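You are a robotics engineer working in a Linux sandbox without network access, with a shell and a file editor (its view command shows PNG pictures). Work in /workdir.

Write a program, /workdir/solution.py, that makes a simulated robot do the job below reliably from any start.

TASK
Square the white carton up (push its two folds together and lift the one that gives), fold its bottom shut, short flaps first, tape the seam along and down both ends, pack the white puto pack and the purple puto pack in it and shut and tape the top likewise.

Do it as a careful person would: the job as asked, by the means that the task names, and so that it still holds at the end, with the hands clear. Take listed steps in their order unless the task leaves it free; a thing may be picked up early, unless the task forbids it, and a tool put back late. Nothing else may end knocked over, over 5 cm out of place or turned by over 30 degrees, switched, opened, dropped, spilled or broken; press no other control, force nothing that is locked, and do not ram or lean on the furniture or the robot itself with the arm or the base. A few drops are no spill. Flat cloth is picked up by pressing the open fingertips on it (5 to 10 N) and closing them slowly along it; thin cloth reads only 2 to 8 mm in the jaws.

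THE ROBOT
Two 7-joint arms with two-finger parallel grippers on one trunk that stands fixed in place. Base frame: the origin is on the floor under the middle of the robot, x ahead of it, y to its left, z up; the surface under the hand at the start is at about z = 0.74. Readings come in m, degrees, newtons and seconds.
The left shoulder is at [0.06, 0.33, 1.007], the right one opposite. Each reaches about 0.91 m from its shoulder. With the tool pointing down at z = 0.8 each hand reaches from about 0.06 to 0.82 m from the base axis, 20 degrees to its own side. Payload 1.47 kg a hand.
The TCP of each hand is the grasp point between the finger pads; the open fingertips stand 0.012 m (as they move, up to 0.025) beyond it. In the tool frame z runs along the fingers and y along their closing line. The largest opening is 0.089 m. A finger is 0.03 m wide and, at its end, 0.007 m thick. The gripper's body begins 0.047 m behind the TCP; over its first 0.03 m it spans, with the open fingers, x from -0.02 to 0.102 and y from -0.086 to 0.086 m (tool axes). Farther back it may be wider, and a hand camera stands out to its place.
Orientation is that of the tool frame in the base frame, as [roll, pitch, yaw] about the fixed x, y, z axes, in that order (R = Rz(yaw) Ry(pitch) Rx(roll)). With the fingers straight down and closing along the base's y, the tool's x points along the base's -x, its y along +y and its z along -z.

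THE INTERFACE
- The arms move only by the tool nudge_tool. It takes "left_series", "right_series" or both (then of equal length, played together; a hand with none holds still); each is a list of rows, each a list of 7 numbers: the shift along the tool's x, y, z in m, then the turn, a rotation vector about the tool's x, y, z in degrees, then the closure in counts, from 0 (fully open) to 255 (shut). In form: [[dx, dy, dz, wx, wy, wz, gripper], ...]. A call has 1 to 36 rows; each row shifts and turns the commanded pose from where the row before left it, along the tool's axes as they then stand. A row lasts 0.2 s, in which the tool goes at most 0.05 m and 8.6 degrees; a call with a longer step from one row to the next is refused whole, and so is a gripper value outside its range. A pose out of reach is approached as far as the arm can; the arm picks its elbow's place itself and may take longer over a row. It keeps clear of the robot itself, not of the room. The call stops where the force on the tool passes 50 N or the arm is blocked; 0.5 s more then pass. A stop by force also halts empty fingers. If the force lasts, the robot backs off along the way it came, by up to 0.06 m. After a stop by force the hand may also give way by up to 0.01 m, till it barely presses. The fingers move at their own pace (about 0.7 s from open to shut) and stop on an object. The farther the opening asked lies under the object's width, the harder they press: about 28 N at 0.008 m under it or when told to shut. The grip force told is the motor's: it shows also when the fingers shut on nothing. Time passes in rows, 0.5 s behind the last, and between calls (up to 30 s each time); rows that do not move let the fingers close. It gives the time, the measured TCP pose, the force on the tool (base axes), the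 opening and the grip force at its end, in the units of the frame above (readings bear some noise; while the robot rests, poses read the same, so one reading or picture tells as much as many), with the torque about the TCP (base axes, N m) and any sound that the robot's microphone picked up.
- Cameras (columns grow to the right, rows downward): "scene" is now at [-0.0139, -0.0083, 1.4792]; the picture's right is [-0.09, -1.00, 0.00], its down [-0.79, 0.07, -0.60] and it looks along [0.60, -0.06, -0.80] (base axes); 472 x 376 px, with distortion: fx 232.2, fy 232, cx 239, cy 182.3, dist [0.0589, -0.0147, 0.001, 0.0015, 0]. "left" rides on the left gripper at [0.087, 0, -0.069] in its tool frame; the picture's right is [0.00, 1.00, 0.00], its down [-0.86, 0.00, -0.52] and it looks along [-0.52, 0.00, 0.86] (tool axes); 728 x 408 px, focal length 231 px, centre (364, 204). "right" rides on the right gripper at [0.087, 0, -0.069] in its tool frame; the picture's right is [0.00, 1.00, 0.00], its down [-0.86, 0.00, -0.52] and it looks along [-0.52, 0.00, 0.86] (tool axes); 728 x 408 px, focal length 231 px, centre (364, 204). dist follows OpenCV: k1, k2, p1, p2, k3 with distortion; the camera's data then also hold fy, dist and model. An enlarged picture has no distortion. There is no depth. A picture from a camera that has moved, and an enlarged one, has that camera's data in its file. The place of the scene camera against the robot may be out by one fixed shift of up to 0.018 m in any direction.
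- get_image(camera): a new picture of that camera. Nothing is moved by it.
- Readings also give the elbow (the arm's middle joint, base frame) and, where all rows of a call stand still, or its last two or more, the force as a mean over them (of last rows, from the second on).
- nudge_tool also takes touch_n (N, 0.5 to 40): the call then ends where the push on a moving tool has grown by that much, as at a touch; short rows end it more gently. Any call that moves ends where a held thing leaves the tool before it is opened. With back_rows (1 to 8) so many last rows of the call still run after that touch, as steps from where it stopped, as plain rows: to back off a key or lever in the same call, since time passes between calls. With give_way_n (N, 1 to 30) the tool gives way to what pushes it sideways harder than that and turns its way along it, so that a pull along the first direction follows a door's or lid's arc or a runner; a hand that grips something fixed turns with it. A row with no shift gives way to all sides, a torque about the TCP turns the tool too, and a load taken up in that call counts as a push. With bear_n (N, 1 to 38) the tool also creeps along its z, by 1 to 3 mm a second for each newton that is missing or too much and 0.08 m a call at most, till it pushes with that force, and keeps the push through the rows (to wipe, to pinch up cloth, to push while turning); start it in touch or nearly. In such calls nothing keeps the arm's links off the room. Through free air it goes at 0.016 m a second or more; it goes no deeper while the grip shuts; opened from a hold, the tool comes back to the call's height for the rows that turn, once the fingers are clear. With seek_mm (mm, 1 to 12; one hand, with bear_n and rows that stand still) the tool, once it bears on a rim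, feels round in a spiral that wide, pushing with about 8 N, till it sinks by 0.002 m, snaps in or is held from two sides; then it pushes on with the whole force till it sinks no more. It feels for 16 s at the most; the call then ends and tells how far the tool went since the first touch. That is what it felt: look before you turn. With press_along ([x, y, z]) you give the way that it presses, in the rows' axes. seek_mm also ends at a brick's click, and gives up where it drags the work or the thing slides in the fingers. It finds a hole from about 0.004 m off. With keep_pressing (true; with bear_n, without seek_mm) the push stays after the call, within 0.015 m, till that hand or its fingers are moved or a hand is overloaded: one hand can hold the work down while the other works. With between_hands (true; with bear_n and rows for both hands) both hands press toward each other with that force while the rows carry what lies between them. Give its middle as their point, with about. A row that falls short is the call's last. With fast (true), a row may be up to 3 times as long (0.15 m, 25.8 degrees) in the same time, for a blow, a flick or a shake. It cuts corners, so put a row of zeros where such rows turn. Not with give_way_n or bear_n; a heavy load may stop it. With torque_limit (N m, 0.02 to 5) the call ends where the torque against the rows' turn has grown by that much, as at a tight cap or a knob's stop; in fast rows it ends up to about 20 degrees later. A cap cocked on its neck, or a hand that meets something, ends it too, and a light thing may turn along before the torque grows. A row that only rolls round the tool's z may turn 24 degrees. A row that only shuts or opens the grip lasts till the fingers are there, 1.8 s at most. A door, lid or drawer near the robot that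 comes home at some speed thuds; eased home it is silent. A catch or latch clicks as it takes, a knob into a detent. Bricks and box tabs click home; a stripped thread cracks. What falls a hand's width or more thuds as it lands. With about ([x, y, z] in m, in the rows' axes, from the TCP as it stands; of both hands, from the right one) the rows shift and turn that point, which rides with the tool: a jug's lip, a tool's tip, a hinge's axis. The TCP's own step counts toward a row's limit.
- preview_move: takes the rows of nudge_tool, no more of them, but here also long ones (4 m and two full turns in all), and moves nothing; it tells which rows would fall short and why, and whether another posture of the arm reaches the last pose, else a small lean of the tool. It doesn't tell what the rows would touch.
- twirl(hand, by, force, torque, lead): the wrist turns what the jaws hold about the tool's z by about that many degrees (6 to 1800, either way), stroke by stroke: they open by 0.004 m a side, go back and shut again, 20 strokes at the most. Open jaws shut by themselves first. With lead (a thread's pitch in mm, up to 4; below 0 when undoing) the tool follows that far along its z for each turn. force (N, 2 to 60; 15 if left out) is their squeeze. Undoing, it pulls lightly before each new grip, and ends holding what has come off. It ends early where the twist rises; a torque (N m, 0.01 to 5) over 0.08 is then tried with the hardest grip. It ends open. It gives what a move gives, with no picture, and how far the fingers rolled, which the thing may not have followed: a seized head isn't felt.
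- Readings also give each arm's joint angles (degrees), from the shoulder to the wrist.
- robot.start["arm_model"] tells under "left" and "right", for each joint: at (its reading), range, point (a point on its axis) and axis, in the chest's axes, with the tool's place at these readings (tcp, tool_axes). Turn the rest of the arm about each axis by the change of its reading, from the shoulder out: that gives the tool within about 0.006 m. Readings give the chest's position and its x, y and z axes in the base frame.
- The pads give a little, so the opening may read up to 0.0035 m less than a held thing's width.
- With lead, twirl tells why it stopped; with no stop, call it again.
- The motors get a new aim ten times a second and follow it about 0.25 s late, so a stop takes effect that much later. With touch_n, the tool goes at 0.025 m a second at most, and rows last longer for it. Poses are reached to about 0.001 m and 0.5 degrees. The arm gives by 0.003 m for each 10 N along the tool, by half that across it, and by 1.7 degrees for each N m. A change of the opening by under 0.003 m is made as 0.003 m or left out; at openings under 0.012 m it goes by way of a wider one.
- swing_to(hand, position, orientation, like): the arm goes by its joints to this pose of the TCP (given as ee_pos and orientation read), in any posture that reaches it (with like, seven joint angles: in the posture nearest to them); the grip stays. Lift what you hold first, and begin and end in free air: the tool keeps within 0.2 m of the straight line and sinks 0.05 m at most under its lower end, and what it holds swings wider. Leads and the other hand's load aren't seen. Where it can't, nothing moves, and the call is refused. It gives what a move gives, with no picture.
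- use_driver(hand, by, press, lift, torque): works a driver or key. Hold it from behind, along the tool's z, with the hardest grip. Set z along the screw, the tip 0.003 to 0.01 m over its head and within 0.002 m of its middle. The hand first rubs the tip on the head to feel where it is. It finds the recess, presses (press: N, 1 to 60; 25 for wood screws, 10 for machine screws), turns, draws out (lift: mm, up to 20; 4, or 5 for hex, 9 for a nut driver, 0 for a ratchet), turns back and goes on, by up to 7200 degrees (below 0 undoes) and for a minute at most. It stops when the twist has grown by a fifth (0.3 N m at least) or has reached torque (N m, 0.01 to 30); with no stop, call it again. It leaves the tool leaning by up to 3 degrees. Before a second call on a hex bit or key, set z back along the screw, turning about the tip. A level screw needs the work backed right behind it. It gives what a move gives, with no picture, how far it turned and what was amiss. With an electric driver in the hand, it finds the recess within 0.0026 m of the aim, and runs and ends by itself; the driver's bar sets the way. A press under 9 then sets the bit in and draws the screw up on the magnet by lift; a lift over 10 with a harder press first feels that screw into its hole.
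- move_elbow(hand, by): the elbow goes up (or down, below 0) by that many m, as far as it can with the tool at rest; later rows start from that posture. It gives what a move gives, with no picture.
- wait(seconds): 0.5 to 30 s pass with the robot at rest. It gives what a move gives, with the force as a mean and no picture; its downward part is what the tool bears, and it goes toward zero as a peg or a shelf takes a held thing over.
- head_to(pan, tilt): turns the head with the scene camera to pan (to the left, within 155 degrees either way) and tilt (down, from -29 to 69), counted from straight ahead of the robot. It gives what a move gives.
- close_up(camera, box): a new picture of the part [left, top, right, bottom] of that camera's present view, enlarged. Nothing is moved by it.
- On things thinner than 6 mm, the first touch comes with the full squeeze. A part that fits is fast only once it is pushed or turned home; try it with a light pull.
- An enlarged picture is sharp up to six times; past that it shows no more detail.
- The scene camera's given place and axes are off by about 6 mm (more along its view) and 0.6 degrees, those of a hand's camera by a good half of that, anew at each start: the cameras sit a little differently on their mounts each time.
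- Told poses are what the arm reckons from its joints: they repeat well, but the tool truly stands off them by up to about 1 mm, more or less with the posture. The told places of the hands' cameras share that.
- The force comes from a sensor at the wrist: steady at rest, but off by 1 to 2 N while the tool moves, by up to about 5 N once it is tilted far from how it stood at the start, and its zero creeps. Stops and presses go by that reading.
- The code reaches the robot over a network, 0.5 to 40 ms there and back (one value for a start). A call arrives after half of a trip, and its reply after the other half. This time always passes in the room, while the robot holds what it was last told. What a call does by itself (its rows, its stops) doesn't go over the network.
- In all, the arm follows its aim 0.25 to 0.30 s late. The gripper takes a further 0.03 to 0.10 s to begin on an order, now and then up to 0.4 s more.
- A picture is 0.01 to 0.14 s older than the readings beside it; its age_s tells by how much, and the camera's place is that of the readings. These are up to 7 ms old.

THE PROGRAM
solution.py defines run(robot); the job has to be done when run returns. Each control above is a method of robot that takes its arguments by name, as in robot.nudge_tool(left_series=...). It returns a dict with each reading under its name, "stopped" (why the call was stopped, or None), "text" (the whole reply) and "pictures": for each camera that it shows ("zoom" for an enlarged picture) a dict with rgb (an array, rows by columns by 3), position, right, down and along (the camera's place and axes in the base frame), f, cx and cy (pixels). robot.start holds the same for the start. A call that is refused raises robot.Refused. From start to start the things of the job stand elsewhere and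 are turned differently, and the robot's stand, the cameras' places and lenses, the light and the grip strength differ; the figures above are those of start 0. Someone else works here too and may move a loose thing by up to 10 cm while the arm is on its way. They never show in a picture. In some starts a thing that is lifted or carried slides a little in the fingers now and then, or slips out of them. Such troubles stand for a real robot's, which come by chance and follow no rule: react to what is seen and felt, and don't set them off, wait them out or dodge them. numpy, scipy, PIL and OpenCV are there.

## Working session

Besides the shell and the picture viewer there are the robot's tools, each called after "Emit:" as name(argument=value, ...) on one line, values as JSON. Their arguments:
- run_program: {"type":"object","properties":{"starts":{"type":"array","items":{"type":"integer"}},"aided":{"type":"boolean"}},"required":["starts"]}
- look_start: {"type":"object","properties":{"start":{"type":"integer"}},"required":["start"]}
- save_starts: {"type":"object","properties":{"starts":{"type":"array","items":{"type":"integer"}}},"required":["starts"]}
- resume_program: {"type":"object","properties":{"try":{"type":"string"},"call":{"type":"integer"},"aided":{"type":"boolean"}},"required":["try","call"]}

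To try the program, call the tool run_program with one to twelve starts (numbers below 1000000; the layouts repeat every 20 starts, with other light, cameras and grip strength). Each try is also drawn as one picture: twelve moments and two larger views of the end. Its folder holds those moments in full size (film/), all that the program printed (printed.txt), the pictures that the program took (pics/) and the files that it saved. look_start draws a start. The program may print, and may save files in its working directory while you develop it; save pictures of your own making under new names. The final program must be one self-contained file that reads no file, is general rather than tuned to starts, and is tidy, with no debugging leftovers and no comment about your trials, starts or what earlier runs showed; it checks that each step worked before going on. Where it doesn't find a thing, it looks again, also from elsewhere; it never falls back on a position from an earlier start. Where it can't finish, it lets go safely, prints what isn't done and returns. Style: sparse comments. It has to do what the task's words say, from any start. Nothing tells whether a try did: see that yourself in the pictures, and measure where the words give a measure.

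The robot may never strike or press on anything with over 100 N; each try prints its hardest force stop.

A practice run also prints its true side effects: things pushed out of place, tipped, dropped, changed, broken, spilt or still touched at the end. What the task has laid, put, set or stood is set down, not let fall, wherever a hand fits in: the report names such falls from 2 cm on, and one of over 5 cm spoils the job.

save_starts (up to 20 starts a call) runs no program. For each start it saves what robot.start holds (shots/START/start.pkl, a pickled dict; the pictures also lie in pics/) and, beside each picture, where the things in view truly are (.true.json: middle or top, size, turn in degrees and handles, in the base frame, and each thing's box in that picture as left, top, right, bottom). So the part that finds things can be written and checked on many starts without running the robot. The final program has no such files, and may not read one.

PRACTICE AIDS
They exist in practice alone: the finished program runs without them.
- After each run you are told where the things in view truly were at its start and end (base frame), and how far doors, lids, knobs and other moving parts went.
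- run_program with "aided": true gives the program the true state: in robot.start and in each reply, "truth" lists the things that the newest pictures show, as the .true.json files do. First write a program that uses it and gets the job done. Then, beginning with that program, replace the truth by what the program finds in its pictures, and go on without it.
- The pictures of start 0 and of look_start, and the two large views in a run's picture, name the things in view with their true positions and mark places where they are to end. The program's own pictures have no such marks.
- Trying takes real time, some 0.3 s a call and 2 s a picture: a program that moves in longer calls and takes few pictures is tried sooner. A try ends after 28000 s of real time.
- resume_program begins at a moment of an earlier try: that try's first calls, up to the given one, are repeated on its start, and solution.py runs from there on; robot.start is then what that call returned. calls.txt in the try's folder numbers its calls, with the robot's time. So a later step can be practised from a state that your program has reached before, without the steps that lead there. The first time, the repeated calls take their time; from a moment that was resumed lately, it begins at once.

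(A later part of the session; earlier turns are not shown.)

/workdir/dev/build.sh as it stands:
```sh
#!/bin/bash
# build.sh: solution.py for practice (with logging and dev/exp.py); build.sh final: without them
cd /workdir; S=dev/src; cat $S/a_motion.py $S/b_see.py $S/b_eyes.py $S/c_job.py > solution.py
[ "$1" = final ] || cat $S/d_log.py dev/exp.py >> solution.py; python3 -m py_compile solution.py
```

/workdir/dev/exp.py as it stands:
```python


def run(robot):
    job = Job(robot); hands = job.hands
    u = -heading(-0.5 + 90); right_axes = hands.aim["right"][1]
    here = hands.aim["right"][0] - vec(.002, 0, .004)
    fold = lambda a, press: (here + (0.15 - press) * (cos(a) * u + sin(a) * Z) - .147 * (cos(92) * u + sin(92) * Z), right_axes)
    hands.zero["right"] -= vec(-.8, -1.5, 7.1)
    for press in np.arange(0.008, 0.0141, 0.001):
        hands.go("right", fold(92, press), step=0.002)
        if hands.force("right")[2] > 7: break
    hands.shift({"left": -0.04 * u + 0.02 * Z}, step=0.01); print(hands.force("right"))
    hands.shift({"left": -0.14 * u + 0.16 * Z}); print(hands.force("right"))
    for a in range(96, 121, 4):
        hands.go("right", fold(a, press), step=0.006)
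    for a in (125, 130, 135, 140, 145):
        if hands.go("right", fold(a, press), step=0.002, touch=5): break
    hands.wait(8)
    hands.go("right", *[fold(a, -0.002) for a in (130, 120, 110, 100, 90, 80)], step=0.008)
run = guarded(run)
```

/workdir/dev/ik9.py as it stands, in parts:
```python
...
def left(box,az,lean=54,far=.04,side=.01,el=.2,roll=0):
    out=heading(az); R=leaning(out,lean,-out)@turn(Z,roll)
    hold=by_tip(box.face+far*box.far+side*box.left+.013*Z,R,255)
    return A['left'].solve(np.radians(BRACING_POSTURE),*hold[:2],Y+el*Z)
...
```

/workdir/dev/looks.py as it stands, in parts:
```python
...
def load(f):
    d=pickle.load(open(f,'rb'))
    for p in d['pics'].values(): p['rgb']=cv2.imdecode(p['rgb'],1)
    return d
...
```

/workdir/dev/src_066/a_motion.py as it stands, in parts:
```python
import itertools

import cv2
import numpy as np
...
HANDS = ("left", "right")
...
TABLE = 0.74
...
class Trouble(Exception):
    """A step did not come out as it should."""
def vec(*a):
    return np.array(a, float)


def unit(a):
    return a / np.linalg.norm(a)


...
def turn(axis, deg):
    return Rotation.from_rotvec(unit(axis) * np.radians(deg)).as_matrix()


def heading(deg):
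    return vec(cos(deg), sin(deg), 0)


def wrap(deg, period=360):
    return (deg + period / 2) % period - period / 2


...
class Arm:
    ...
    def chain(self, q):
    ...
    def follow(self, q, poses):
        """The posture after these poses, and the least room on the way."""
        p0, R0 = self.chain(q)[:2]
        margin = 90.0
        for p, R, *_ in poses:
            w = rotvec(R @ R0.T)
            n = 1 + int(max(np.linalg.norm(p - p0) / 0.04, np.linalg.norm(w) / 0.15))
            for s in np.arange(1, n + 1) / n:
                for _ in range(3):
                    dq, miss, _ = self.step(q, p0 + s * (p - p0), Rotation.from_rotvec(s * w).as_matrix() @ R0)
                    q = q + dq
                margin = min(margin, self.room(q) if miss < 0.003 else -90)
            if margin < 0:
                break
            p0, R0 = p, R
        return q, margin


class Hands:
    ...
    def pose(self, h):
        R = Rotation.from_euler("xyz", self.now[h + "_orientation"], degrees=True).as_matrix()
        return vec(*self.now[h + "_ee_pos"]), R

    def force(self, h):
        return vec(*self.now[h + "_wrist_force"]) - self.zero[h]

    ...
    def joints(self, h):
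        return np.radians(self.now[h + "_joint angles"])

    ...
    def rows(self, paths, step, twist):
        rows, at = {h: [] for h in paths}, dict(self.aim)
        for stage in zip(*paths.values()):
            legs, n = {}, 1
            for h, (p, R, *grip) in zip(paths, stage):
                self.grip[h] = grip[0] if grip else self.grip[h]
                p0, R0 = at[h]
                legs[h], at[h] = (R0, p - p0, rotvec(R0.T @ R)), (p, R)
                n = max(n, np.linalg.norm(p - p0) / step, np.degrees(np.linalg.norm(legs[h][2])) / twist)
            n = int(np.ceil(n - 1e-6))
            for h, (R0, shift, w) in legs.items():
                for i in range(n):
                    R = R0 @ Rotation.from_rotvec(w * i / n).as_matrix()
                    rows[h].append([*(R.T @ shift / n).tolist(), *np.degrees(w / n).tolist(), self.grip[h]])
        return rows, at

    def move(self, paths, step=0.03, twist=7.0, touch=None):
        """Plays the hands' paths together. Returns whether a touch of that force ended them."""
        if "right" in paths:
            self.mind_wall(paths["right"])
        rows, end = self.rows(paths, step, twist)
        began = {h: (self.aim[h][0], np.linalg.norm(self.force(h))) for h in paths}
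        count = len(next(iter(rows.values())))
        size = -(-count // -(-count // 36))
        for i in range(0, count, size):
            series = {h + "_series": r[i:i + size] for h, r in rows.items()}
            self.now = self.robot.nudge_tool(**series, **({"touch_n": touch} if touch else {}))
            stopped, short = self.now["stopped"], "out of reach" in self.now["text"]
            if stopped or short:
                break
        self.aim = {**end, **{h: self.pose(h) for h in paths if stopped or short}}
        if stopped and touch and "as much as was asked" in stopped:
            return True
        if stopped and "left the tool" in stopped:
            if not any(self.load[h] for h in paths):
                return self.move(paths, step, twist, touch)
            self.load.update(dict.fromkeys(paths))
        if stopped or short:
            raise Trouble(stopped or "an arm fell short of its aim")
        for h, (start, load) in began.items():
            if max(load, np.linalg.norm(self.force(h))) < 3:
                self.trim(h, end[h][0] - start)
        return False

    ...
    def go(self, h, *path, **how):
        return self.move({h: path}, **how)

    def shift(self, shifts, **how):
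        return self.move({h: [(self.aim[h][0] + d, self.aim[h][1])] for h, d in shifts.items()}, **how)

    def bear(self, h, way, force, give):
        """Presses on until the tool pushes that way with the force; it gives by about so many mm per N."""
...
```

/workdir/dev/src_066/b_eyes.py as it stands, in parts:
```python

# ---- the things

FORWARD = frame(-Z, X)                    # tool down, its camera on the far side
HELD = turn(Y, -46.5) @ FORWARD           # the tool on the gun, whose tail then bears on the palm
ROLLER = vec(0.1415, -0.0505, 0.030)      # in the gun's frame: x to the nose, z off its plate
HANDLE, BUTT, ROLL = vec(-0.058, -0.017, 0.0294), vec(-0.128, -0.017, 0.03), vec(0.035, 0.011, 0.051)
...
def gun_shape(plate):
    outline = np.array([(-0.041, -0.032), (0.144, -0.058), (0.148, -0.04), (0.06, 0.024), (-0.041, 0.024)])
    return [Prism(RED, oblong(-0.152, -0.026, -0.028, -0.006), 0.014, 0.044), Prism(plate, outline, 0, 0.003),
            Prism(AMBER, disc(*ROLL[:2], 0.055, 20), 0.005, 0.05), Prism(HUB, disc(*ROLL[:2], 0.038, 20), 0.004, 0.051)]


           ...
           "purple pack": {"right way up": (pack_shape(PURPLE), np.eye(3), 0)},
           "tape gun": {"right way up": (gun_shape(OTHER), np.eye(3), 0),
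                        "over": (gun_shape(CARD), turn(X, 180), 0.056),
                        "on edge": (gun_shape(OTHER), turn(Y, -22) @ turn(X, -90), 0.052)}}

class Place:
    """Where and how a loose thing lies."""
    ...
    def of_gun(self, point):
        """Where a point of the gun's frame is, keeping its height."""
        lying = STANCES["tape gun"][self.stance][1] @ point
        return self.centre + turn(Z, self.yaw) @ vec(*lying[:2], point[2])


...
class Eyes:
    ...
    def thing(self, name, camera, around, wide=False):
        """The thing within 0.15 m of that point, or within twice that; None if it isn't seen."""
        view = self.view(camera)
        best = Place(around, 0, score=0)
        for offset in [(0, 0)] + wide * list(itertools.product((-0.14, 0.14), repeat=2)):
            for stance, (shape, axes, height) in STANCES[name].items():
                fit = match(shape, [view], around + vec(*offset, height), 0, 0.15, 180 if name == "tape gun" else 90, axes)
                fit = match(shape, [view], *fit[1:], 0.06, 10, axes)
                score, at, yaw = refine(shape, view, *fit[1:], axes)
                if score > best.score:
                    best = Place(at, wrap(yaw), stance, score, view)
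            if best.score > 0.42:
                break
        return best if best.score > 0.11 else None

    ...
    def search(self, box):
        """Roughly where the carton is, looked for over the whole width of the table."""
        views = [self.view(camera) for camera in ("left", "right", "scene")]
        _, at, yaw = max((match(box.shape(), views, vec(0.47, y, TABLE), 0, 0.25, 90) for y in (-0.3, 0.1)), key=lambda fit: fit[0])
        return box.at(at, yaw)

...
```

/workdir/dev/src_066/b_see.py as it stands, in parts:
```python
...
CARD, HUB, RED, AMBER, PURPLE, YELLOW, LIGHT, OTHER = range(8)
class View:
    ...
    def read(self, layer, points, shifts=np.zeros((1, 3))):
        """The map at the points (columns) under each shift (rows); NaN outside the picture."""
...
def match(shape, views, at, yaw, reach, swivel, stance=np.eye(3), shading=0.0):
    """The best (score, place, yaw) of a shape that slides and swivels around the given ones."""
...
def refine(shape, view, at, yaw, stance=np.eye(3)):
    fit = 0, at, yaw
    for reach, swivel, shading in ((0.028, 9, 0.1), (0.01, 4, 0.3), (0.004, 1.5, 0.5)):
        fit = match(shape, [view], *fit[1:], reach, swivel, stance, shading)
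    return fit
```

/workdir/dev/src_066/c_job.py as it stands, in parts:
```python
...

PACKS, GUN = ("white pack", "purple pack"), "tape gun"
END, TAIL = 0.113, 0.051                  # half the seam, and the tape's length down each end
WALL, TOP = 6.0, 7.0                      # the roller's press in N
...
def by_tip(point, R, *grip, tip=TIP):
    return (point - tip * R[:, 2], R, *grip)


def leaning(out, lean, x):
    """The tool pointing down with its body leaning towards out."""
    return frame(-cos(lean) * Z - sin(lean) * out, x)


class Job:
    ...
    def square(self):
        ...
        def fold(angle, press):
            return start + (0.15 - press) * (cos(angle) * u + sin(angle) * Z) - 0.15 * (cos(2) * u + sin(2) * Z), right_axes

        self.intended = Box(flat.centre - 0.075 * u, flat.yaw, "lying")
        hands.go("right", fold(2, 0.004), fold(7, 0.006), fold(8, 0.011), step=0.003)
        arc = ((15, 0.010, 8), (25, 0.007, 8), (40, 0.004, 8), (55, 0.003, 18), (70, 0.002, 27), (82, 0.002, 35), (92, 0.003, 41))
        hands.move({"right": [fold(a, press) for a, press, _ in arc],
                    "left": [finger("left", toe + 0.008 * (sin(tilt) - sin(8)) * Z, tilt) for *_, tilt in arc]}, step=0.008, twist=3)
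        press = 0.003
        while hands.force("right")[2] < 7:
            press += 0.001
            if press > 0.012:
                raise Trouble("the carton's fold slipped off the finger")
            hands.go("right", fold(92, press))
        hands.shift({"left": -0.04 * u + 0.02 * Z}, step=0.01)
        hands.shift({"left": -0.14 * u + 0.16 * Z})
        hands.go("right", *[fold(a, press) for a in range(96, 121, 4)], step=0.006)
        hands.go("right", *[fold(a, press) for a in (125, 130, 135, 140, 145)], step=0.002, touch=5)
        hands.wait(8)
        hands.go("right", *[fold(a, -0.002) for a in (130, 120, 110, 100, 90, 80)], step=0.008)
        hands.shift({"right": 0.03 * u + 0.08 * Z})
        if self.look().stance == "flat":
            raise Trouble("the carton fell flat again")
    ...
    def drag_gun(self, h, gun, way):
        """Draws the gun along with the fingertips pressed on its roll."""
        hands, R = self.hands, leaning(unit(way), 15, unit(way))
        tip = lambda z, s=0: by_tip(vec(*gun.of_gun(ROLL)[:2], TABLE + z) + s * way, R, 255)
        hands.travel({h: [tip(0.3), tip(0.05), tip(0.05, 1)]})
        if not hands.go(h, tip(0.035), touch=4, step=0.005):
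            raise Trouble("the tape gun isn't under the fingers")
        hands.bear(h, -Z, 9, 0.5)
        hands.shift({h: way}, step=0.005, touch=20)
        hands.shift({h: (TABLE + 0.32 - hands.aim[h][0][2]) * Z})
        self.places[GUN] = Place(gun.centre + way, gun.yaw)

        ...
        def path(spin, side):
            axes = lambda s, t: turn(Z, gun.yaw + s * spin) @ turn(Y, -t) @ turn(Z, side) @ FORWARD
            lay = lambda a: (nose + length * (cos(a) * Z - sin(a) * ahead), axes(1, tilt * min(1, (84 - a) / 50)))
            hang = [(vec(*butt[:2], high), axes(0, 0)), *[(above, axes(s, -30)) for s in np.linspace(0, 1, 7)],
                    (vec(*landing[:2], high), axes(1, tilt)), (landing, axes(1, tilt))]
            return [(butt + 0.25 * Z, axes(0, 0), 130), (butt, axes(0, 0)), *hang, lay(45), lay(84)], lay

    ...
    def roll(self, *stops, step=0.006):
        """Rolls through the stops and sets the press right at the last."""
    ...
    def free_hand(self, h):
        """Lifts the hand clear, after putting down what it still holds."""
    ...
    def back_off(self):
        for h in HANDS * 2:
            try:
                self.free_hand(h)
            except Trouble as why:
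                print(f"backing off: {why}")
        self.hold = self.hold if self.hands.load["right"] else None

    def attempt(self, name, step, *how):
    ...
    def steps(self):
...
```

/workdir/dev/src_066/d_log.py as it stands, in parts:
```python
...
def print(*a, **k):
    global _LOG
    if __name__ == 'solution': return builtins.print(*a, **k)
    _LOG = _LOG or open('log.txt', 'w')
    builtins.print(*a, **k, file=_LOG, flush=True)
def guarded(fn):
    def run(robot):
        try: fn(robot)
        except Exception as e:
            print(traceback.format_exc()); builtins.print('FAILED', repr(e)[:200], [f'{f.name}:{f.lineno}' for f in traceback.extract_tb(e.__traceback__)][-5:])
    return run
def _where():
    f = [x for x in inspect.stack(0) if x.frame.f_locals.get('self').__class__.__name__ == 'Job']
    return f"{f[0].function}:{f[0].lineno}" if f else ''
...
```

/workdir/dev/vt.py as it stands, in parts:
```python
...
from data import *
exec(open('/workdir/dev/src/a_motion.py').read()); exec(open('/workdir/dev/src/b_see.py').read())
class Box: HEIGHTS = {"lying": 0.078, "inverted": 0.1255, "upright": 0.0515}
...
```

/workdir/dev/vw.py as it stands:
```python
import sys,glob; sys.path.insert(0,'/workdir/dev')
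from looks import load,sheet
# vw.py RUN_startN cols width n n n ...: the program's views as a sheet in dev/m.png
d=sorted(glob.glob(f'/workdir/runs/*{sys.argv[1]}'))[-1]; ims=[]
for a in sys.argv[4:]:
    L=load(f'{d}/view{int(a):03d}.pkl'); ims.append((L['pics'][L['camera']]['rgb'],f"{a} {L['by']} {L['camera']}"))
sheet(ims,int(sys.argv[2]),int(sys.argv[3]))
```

```bash
cd /workdir && python3 - <<'EOF'
p='dev/src/c_job.py'; s=open(p).read()
s=s.replace("""        press = 0.003
        while hands.force("right")[2] < 7:
            press += 0.001
            if press > 0.012:
                raise Trouble("the carton's fold slipped off the finger")
            hands.go("right", fold(92, press))
""","""        for press in np.arange(0.007, 0.0135, 0.001):
            hands.go("right", fold(92, press), step=0.002)
            if hands.force("right")[2] > 7:
                break
        else:
            raise Trouble("the carton's fold slipped off the finger")
""")
s=s.replace("END, TAIL = 0.113, 0.051 ","END, TAIL = 0.113, 0.048 ")
open(p,'w').write(s)
p='dev/src/b_eyes.py'; s=open(p).read()
s=s.replace("""                fit = match(shape, [view], *fit[1:], 0.06, 10, axes)
                score, at, yaw = refine(shape, view, *fit[1:], axes)
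                if score > best.score:
                    best = Place(at, wrap(yaw), stance, score, view)
""","""                _, rough, way = match(shape, [view], *fit[1:], 0.06, 10, axes)
                # A pack also looks like itself when it is one bun out.
                for out in (0,) if name == GUN else (0, -0.048, 0.048):
                    score, at, yaw = refine(shape, view, rough + out * heading(way), way, axes)
                    if score > best.score:
                        best = Place(at, wrap(yaw), stance, score, view)
""")
s=s.replace('180 if name == "tape gun" else 90','180 if name == GUN else 90').replace('STANCES["tape gun"]','STANCES[GUN]').replace('           "tape gun": {"right way up": (gun_shape(OTHER), np.eye(3), 0),\n                        "over": (gun_shape(CARD), turn(X, 180), 0.056),\n                        "on edge"','           GUN: {"right way up": (gun_shape(OTHER), np.eye(3), 0),\n                 "over": (gun_shape(CARD), turn(X, 180), 0.056),\n                 "on edge"')
s=s.replace("# ---- the things\n\n",'# ---- the things\n\nPACKS, GUN = ("white pack", "purple pack"), "tape gun"\n')
open(p,'w').write(s)
p='dev/src/c_job.py'; s=open(p).read()
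s=s.replace('PACKS, GUN = ("white pack", "purple pack"), "tape gun"\n','')
open(p,'w').write(s)
EOF
cp dev/exp_whole.py dev/exp.py; dev/build.sh; cat dev/tt.py; for n in 51 55 57; do echo == $n; grep -B6 -A22 "^tape the top" runs/066_start$n/log.txt | grep -vE "moved|make_way" | sed 's/ q\[[^]]*\]//g; s/\b0\./\./g' | cut -c1-130; done
```

```text
"""Scores of every loose thing in saved 'thing' views: true hits against false ones."""
import sys; sys.path.insert(0,'/workdir/dev'); sys.path.insert(0,'/workdir')
import solution as M, glob, numpy as np, importlib
from looks import load
from multiprocessing import Pool
np.set_printoptions(precision=3,suppress=True,linewidth=200)
TN={'white pack':'white puto pack','purple pack':'purple puto pack','tape gun':'red tape gun'}
def one(f):
    L=load(f)
    if L['by']!='thing': return []
    p=L['pics'][L['camera']]; E=M.Eyes(None); v=M.View(p); E.view=lambda c:v
    h=p['position'][2]-.74; along=np.array(p['along']); at=np.array(p['position'])+along*h/-along[2]; out=[]
    for n in NAMES:
        r=M.Eyes.thing.__closure__[0].cell_contents(E,n,'',at,wide=bool(h>.33)) if M.Eyes.thing.__closure__ else E.thing(n,'',at,wide=bool(h>.33))
        t=L['truth'].get(TN[n]); e=np.linalg.norm((r.centre-t['centre'])[:2]) if t and r else 9
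        out.append((n,round(h,2),round(float(r.score if r else 0),2),round(e,3),TN[n] in L['fresh'] and np.linalg.norm((at-t['centre'])[:2])<.12,f[5:16]+f[-7:-4]))
    return out
NAMES=[n for n in TN if n[0] in sys.argv[1]]
if __name__=='__main__':
    fs=[f for a in sys.argv[2:] for f in sorted(glob.glob(f'runs/{a}*/view*.pkl'))]
    with Pool(2) as P: R=[x for o in P.map(one,fs) for x in o]
    for n in NAMES:
        for lo,hi in ((0,.2),(.2,.3),(.3,.6)):
            S=[r for r in R if r[0]==n and lo<=r[1]<hi]
            print(n,lo,'true',sorted(r[2] for r in S if r[3]<.02)[:6],'false',[(r[2],r[5]) for r in sorted((r for r in S if r[3]>=.02),key=lambda r:-r[2])[:4]],'missed',[(r[2],r[3],r[5]) for r in S if r[4] and r[3]>=.02][:5])
== 51
718 take_gun:1142 r[.437 -.529 .869] F[-.1 .2 -.6]  
719 grip_gun:1037 r[.434 -.525 .82 ] F[.1 .2 -.4]  
722 grip_gun:1038 r[.434 -.525 .77 ] F[0 .1 -.6]  
723 grip_gun:1040 r[.434 -.525 .77 ] F[0 1 -.6]  
   V133 held_gun pitch .0 grip [-2.  .  2.]
725 take_gun:1149 r[.437 -.528 .879] F[.1 .3 -4.6] row 4 (left hand): the held thing left the tool 
tape the top: stopped in row 4 (left hand): the held thing left the tool; the commanded pose is now the measured one
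726 free_hand:1286 l[.412 -.121 .894] F[.2 .1 .7] e[1 -2 8]  
728 free_hand:1287 l[.412 -.121 1.078] F[.1 .4 .1]  
729 free_hand:1286 r[.416 -.533 .899] F[.1 0 -4.7]  
732 free_hand:1287 r[.415 -.534 1.071] F[-.1 0 -4.7]  
736 look:726 l[.409 .099 1.079] F[.1 .4 .2] r[.409 -.42 1.08 ] F[-.1 .4 0 ] e[-2 -1 0] !! heard: thud  
   V136 carton upright [ .41  -.158] .0
   V136 taped False
741 find:708 r[.449 -.504 1.06 ] F[-.3 0 -.6]  
   V137 thing tape gun right [ .389 -.637] 24 s=.28
752 find:708 r[.35 -.618 1.058] F[.5 -.2 .2]  
   V138 thing tape gun right [ .39  -.639] 30 s=.45
758 drag_gun:1063 r[.415 -.605 1.064] F[-.6 -.2 .5]  
769 drag_gun:1064 r[.416 -.605 .825] F[.1 .5 .6] row 23 (right hand): touch 
770 drag_gun:1066 r[.416 -.605 .825] F[-2.6 1.8 7.6] e[0 0 4]  
773 drag_gun:1067 r[.416 -.539 .821] F[.3 .2 -.2]  
776 drag_gun:1068 r[.416 -.539 1.061] F[.4 .5 -.9]  
779 find:708 r[.35 -.573 1.06 ] F[.5 .5 -.6]  
   V139 thing tape gun right [ .395 -.631] 30 s=.58
784 drag_gun:1063 r[.42 -.596 1.064] F[-.2 0 0 ]  
795 drag_gun:1064 r[.42 -.597 .825] F[.1 -.4 .3] row 23 (right hand): touch 
796 drag_gun:1066 r[.42 -.597 .825] F[-3 1.2 8.2] e[0 0 4]  
799 drag_gun:1067 r[.419 -.539 .821] F[-1.2 -1.4 3.1]  
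== 55
705 grip_gun:1038 r[.524 -.524 .77 ] F[.1 1.3 -.6]  
706 grip_gun:1040 r[.523 -.524 .77 ] F[-.3 2.3 -.6]  
   V128 held_gun pitch .0 grip [-3.  3. -3.]
709 take_gun:1149 r[.51 -.38 1.069] F[0 1.3 -4.7]  
713 take_gun:1151 SW r[.499 -.374 1.08 ] F[.1 .7 -4.7]  
   V129 held_gun pitch -19.0 grip [-13.   2.  13.]
tape the top: the tape gun has slid in the fingers
716 free_hand:1286 l[.5 -.12 .886] F[-.5 1 3.5]  
716 free_hand:1286 l[.5 -.12 .886] F[-.5 1 3.5]  
718 free_hand:1287 l[.5 -.121 1.069] F[-.1 .5 .1]  
719 free_hand:1279 r[.499 -.371 1.066] F[.3 .9 -4.6]  
720 free_hand:1280 r[.499 -.371 1.103] F[0 .9 -4.6]  
721 put_gun:1164 r[.483 -.374 1.091] F[-.2 .9 -4.1]  
725 put_gun:1165 SW r[.51 -.38 1.071] F[.2 1.1 -4.9]  
   V130 held_gun pitch -19.0 grip [-17.   2.  14.]
729 put_gun:1168 r[.51 -.526 .807] F[.4 1 -5.3]  
730 put_gun:1169 r[.51 -.526 .786] F[.9 .7 0 ] e[1 -1 3]  
733 leave_gun:1048 r[.509 -.526 .786] F[.3 .9 -1.2] e[-0 -1 3]  
735 leave_gun:1049 r[.464 -.53 .815] F[.1 .9 -1.1]  
737 leave_gun:1050 r[.465 -.53 1.034] F[.3 1 -1 ]  
738 free_hand:1286 r[.438 -.533 1.047] F[.6 1.2 -.9]  
739 free_hand:1287 r[.438 -.533 1.07 ] F[.4 1.3 -1 ]  
743 look:726 l[.5 .101 1.079] F[.1 .1 .3] r[.5 -.42 1.08] F[-.4 .2 .6]  
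   V133 carton upright [ .5   -.159] -.4
   V133 taped False
747 find:708 r[.54 -.499 1.06 ] F[.5 .7 -.7]  
   V134 thing tape gun right [ .579 -.504] 5 s=.53
751 tape_first_end:1205 SW r[.527 -.528 1.069] F[.2 .1 -.5]  
753 approach:738 l[.501 -.125 .983] F[.3 .8 .2]  
== 57
702 grip_gun:1038 r[.435 -.52 .77 ] F[1.1 -.3 .9]  
704 grip_gun:1040 r[.435 -.52 .77 ] F[-.7 .4 .6]  
   V128 held_gun pitch .5 grip [-2. -3.  2.]
707 take_gun:1149 r[.506 -.379 1.07 ] F[.4 0 -4.4]  
710 take_gun:1151 SW r[.496 -.373 1.081] F[.5 0 -4.1]  
   V129 held_gun pitch -25.0 grip [-16.  -4.  21.]
tape the top: the tape gun has slid in the fingers
713 free_hand:1286 l[.497 -.119 .886] F[-.6 -.4 2.7]  
713 free_hand:1286 l[.497 -.119 .886] F[-.6 -.4 2.7]  
715 free_hand:1287 l[.496 -.12 1.069] F[0 .1 -.3]  
716 free_hand:1279 r[.498 -.373 1.068] F[.2 0 -4.5]  
717 free_hand:1280 r[.497 -.373 1.106] F[.5 .2 -4.1]  
718 put_gun:1164 r[.476 -.372 1.095] F[.5 .8 -4.3]  
722 put_gun:1165 SW r[.506 -.38 1.069] F[.4 .4 -4.4]  
   V130 held_gun pitch -26.0 grip [-18.  -4.  22.]
726 put_gun:1168 r[.418 -.526 .81 ] F[0 .6 -4.2]  
728 put_gun:1169 r[.419 -.526 .791] F[.6 -.1 -3.4] row 5 (right hand): touch 
729 leave_gun:1048 r[.418 -.526 .79 ] F[.3 -.2 -.2]  
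730 leave_gun:1049 r[.372 -.53 .815] F[.9 0 -.3]  
732 leave_gun:1050 r[.372 -.531 1.036] F[.6 .2 -.6]  
733 free_hand:1286 r[.344 -.534 1.044] F[.6 -.2 -.1]  
734 free_hand:1287 r[.344 -.534 1.07 ] F[.9 -.2 -.5]  
738 look:726 l[.496 .101 1.081] F[.3 0 0 ] r[.498 -.419 1.079] F[.3 0 -.2]  
   V133 carton upright [ .496 -.16 ] -.1
   V133 taped False
743 find:708 r[.45 -.501 1.06 ] F[0 0 -.3]  
   V134 thing tape gun right [ .488 -.499] 6 s=.55
746 tape_first_end:1205 SW r[.437 -.529 1.069] F[.5 .3 -.1]  
749 approach:738 l[.496 -.126 .983] F[-.3 0 0 ]  
```

```bash
cd /workdir && grep -A60 "^799 drag_gun" runs/066_start51/log.txt | grep -vE "moved|make_way" | sed 's/ q\[[^]]*\]//g; s/\b0\./\./g' | cut -c1-110 | head -28; python3 dev/vw.py 066_start51 2 620 137 138 139 140; grep -h "left the tool" runs/06[3-6]_start*/log.txt | grep -v "^[a-z]" | sed 's/ q\[[^]]*\]//g; s/\b0\./\./g' | awk '{print $2, $(NF-7), $(NF-6)}' | sort | uniq -c
```

```text
799 drag_gun:1067 r[.419 -.539 .821] F[-1.2 -1.4 3.1]  
801 drag_gun:1068 r[.419 -.537 1.059] F[-.1 -.1 .2] e[-2 2 -1]  
805 find:708 r[.354 -.572 1.059] F[-.2 -.2 .8]  
   V140 thing tape gun right [ .398 -.59 ] 30 s=.46
808 slide_gun:1054 r[.356 -.634 1.02 ] F[-.2 0 -.4]  
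810 grip_gun:1037 r[.357 -.635 .819] F[.5 .1 .3]  
813 grip_gun:1038 r[.355 -.634 .769] F[.1 -.1 -.2]  
814 grip_gun:1040 r[.354 -.634 .769] F[.3 .3 .4]  
817 slide_gun:1056 r[.432 -.523 .769] F[.4 .1 -.1]  
818 leave_gun:1048 r[.432 -.522 .77 ] F[.4 -.1 0 ]  
820 leave_gun:1049 r[.432 -.522 .83 ] F[.1 -.1 -.3]  
822 leave_gun:1050 r[.432 -.523 1.05 ] F[.4 -.1 0 ]  
823 find:708 r[.45 -.499 1.061] F[.1 -.3 .7]  
   V141 thing tape gun right [ .491 -.502] 6 s=.55
827 tape_first_end:1205 SW r[.437 -.529 1.069] F[.4 .2 -1.1]  
830 approach:738 l[.41 -.122 .984] F[0 -.7 0 ]  
831 tape_first_end:1207 l[.411 -.124 .925] F[-.3 .1 .3]  
833 tape_first_end:1208 l[.412 -.125 .867] F[-.3 .7 7.2] e[1 -0 3]  
834 tape_first_end:1209 l[.412 -.125 .865] F[-1.2 1.8 10 ] e[1 -1 5]  
835 tape_first_end:1209 l[.412 -.125 .864] F[-2.1 2.9 12 ] e[1 -1 6]  
837 take_gun:1142 r[.436 -.529 .869] F[.5 .4 -.9]  
838 grip_gun:1037 r[.436 -.525 .819] F[.5 .7 -1.2]  
840 grip_gun:1038 r[.435 -.525 .77 ] F[.5 .1 -.8]  
842 grip_gun:1040 r[.435 -.525 .77 ] F[.4 1.1 1.9]  
   V145 held_gun pitch .5 grip [-3.  1.  2.]
845 take_gun:1149 r[.42 -.38 1.07] F[.3 0 -5.1]  
848 take_gun:1151 SW r[.411 -.372 1.081] F[.2 -.1 -5 ]  
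   V146 held_gun pitch -.5 grip [-2.  1.  .]
      1 pack:811 (left hand):
      1 put_gun:1154 (right hand):
      1 put_gun:1156 (right hand):
      1 set_pack:781 (left hand):
      1 take_gun:1149 (left hand):
      1 upend_gun:1081 (right hand):
```

View /workdir/dev/m.png

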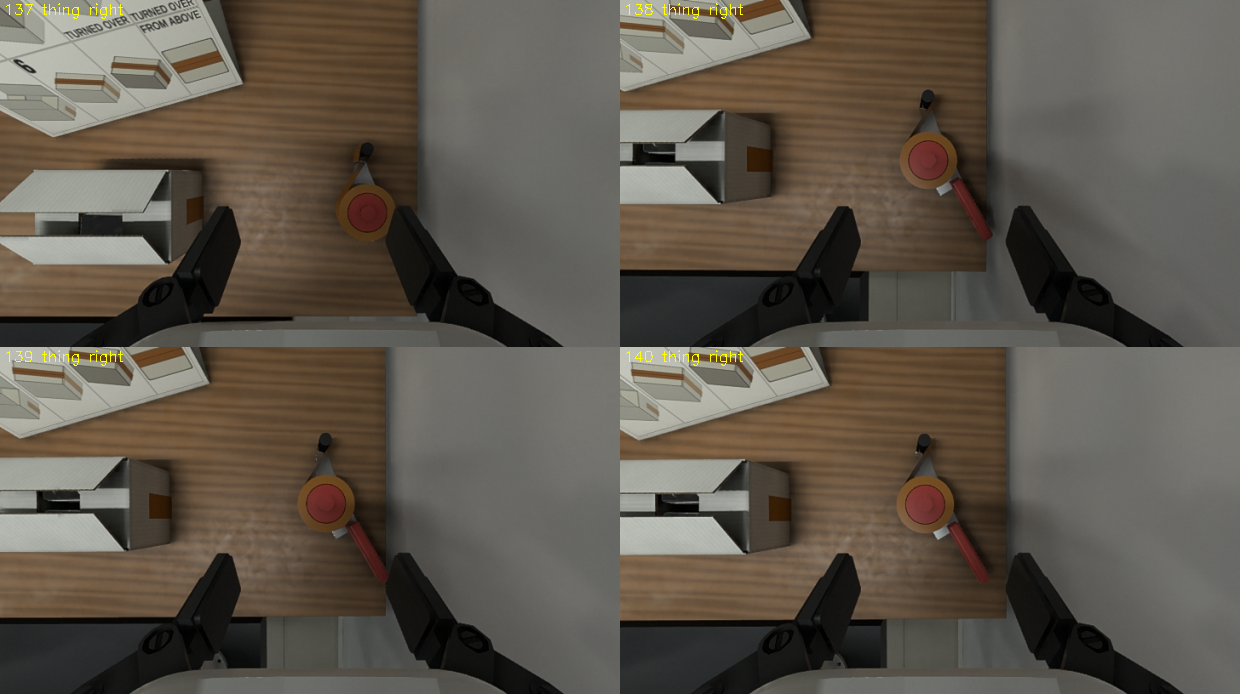

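```bash
cd /workdir && python3 - <<'EOF'
p='dev/src/a_motion.py'; s=open(p).read()
s=s.replace("import itertools\n","import itertools\nimport re\n")
s=s.replace("""        rows, at = {h: [] for h in paths}, dict(self.aim)
        for stage in zip(*paths.values()):
""","""        rows, stages, at = {h: [] for h in paths}, [], dict(self.aim)
        for number, stage in enumerate(zip(*paths.values())):
""")
s=s.replace("""            n = int(np.ceil(n - 1e-6))
""","""            n = int(np.ceil(n - 1e-6))
            stages += [number] * n
""")
s=s.replace("        return rows, at\n","        return rows, stages, at\n")
s=s.replace("""        rows, end = self.rows(paths, step, twist)
""","""        rows, stages, end = self.rows(paths, step, twist)
""")
s=s.replace("""        count = len(next(iter(rows.values())))
        size = -(-count // -(-count // 36))
        for i in range(0, count, size):
""","""        size = int(np.ceil(len(stages) / np.ceil(len(stages) / 36)))
        for i in range(0, len(stages), size):
""")
s=s.replace("""        if stopped and "left the tool" in stopped:
            if not any(self.load[h] for h in paths):
                return self.move(paths, step, twist, touch)
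            self.load.update(dict.fromkeys(paths))
""","""        lost = re.search(r"row (\\d+) \\((\\w+) hand\\): the held thing left", stopped or "")
        if lost and not self.load[lost[2]]:
            # Fingers that merely bear on the carton count as holding it.
            h, stage = lost[2], stages[min(i + int(lost[1]), len(stages)) - 1]
            if h not in paths:
                aim, self.aim[h] = self.aim[h], self.pose(h)
                self.go(h, aim)
            return self.move({h: path[stage:] for h, path in paths.items()}, step, twist, touch)
""")
open(p,'w').write(s)
p='dev/src/c_job.py'; s=open(p).read()
s=s.replace("""        for h in HANDS * 2:
            try:
                self.free_hand(h)
            except Trouble as why:
                print(f"backing off: {why}")
        self.hold = self.hold if self.hands.load["right"] else None
""","""        for tries, h in itertools.product(range(3), HANDS):
            self.hold = self.hold if tries < 2 else None
            try:
                self.free_hand(h)
            except Trouble as why:
                print(f"backing off: {why}")
""")
s=s.replace("""        \"\"\"Draws the gun along with the fingertips pressed on its roll.\"\"\"
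        hands, R = self.hands, leaning(unit(way), 15, unit(way))
        tip = lambda z, s=0: by_tip(vec(*gun.of_gun(ROLL)[:2], TABLE + z) + s * way, R, 255)
""","""        \"\"\"Draws the gun along with the fingertips pressed on its hub, behind the knob.\"\"\"
        hands, R = self.hands, leaning(unit(way), 15, unit(way))
        tip = lambda z, s=0: by_tip(vec(*gun.of_gun(ROLL)[:2], TABLE + z) - 0.028 * unit(way) + s * way, R, 255)
""")
s=s.replace("""        hands.bear(h, -Z, 9, 0.5)
        hands.shift({h: way}, step=0.005, touch=20)
""","""        for _ in range(3):
            hands.bear(h, -Z, 12, 0.5)
            if hands.shift({h: way / 3}, step=0.005, touch=20):
                break
""")
open(p,'w').write(s)
EOF
dev/build.sh; grep -h "left the tool" runs/06*/log.txt | grep "^[a-z]" | cut -c1-150 | sort | uniq -c; grep -n -B14 -A30 "left the tool" runs/065_start46/log.txt | grep -v moved | sed 's/ q\[[^]]*\]//g; s/\b0\./\./g' | cut -c1-130 | head -40
```

```text
      1 backing off: stopped in row 14 (right hand): the held thing left the tool; the commanded pose is now the measured one
      1 lay the tape gun aside: stopped in row 16 (right hand): the held thing left the tool; the commanded pose is now the measured one
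      1 pack the white pack: stopped in row 5 (left hand): the held thing left the tool; the commanded pose is now the measured one
      1 set the white pack aside: stopped in row 6 (left hand): the held thing left the tool; the commanded pose is now the measured one
      1 tape the bottom: stopped (right hand): the held thing left the tool; the commanded pose is now the measured one
      3 tape the bottom: stopped in row 6 (right hand): the held thing left the tool; the commanded pose is now the measured one
      1 tape the top: stopped in row 4 (left hand): the held thing left the tool; the commanded pose is now the measured one
      1 tape the top: stopped in row 6 (right hand): the held thing left the tool; the commanded pose is now the measured one
218-472 carry:938 l[.46 .05 .833] F[.6 4.7 .8] e[0 4 0] r[.462 -.229 .833] F[.2 -4.6 -.1] e[0 -3 0]  
219-477 carry:941 l[.496 .049 .824] F[.4 5.3 -.4] e[1 3 0] r[.495 -.229 .822] F[.3 -6.2 .3] e[0 -4 0]  
220-479 carry:943 l[.496 .049 .815] F[.4 2.3 -.8] r[.496 -.23 .814] F[.2 -3.1 .3] row 6 (left hand): touch 
221-480 carry:944 l[.495 .059 .815] F[.1 .2 .2] e[-1 -2 0] r[.496 -.241 .815] F[.3 -1 .4]  
222-481 carry:945 l[.494 .1 .955] F[-.1 .4 -.1] r[.496 -.281 .955] F[.6 -1 0 ]  
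223-484 look:718 l[.481 .17 1.08 ] F[.1 .2 .1] r[.48 -.35 1.08] F[.3 -.2 -.5]  
224-   V80 carton upright [ .478 -.091] .6
225-490 take_pack:764 l[.438 .339 .909] F[0 -.2 .1]  
226-   V81 thing white pack right [.451 .345] -1 s=.34
227-492 take_pack:764 l[.439 .345 .84 ] F[.1 0 -.1]  
228-   V82 thing white pack right [.451 .345] -1 s=.27
229-493 take_pack:775 l[.438 .345 .816] F[-.1 0 .1]  
230-495 take_pack:776 l[.439 .345 .793] F[.1 .1 .1]  
231-496 take_pack:778 l[.439 .345 .794] F[-1.7 -.6 4.9]  
232:498 pack:811 l[.44 .345 .909] F[0 0 .5] row 5 (left hand): the held thing left the tool 
233:pack the white pack: stopped in row 5 (left hand): the held thing left the tool; the commanded pose is now the measured one
234-499 free_hand:1274 l[.44 .345 .939] F[.2 .1 -.3]  
235-500 free_hand:1275 l[.44 .344 1.07 ] F[.1 -.3 -.3]  
236-503 look:718 l[.48 .17 1.08] F[-.2 .3 -.1]  
237-   V85 carton upright [ .48  -.091] .5
238-508 take_pack:764 l[.439 .345 .91 ] F[.3 -.2 .1]  
239-   V86 thing white pack right [.443 .354] -4 s=.34
240-510 take_pack:764 l[.43 .355 .84 ] F[-.2 -.2 .3]  
241-   V87 thing white pack right [.442 .354] -4 s=.27
242-511 take_pack:775 l[.43 .355 .815] F[.2 .4 .2]  
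243-513 take_pack:776 l[.43 .355 .793] F[.1 .2 -.3]  
244-514 take_pack:778 l[.43 .355 .793] F[.1 .1 .2]  
245-516 pack:811 l[.43 .356 .993] F[.2 .7 -2 ]  
246-520 approach:730 l[.499 -.078 1.006] F[.1 .1 -1.9]  
247-530 pack:813 l[.507 -.078 .806] F[-.6 0 4.2]  
248-532 pack:818 l[.507 -.078 .805] F[-.7 .2 .8]  
249-534 pack:819 l[.507 -.078 .81 ] F[-.2 0 1.5] e[-0 -0 -2]  
250-535 pack:821 l[.507 -.079 .81 ] F[-.4 -.4 1.5] e[-0 -0 -2]  
251-538 pack:824 l[.499 -.078 1.003] F[.1 .2 1.5]  
252-540 pack:825 l[.48 -.062 1.011] F[.5 -.2 1.7]  
253-   V91 inside True
254-544 look:718 SW l[.48 .17 1.08] F[.1 -.2 1.2]  
255-545 look:718 r[.48 -.351 1.079] F[-.1 -.1 .1]  
256-   V94 carton upright [ .487 -.088] -.2
257-550 take_pack:764 l[.438 .48 .91 ] F[-.2 .3 -.2]  
```

```bash
cd /workdir && cat > dev/exp_drop.py <<'EOF'


class Dropper:
    """Practice only: lets the gun go at a random moment of its flight."""
    def __init__(s, robot, per):
        s.r, s.start, s.Refused, s.job = robot, robot.start, robot.Refused, None
        s.rng = np.random.default_rng(int(abs(sum(robot.start['left_ee_pos'])) * 1e4) + int(robot.start['pictures']['scene']['rgb'].sum()) % 100000)
        s.left = {'inverted': per, 'upright': per}; s.clock = None; s.cut = False
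    def __getattr__(s, k): return getattr(s.r, k)
    def armed(s):
        j = s.job; w = _where().split(':')[0]
        if not j or j.hands.load['right'] != GUN or not j.hold: s.clock = None; s.cut = False; return False
        if w == 'roll': s.rolled = True
        if not s.left.get(j.box.stance): return False
        if s.clock is None:
            s.rolled = False
            s.clock = s.rng.uniform(.6, 8.5) if s.left[j.box.stance] > 1 else s.rng.uniform(8.5, 21)
            s.late = s.left[j.box.stance] == 1
        if s.late and not j.intended: s.clock = s.clock if hasattr(s, 'x') and s.x is s.clock else s.clock; return False
        return w in ('take_gun', 'put_gun', 'tape_first_end') or (w == 'tape_second_end' and j.intended)
    def drop(s, rows):
        s.left[s.job.box.stance] -= 1; s.clock = None
        s.r.nudge_tool(right_series=rows + [[0] * 6 + [150]] * 2)
        r = dict(s.r.nudge_tool(right_series=[[0] * 6 + [255]] * 3))
        print('DROP', _where(), np.round(r['right_ee_pos'], 3))
        r['stopped'] = 'stopped in row 1 (right hand): the held thing left the tool'
        return r
    def due(s, dt):
        s.clock -= dt
        return s.clock - 8.5 * s.late < 0
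    def nudge_tool(s, **k):
        rows = k.get('right_series')
        if s.armed() and rows and 'touch_n' not in k and s.due(.2 * len(rows)):
            n = max(1, len(rows) + int((s.clock - 8.5 * s.late) / .2))
            return s.drop(rows[:n - 1] + [rows[n - 1][:6] + [150]])
        return s.r.nudge_tool(**k)
    def swing_to(s, **k):
        if s.armed() and k['hand'] == 'right' and s.due(3):
            f = np.clip(1 + (s.clock - 8.5 * s.late) / 3, .1, .95); H = s.job.hands
            q = H.joints('right') * (1 - f) + f * np.radians(k['like']); p, R = H.arms['right'].chain(q)[:2]
            s.r.swing_to(hand='right', position=p.tolist(), orientation=Rotation.from_matrix(R).as_euler('xyz', degrees=True).tolist(), like=np.degrees(q).tolist())
            return s.drop([])
        return s.r.swing_to(**k)


def run(robot):
    d = Dropper(robot, 3); job = d.job = Job(d)
    for name, step, *how in job.steps():
        try: job.attempt(name, step, *how)
        except Trouble as why:
            builtins.print(f"Not done: {name} ({why})"); return
    print("The carton is done")
run = guarded(run)
EOF
cp dev/exp_drop.py dev/exp.py; dev/build.sh
```

```text
(no output)
```

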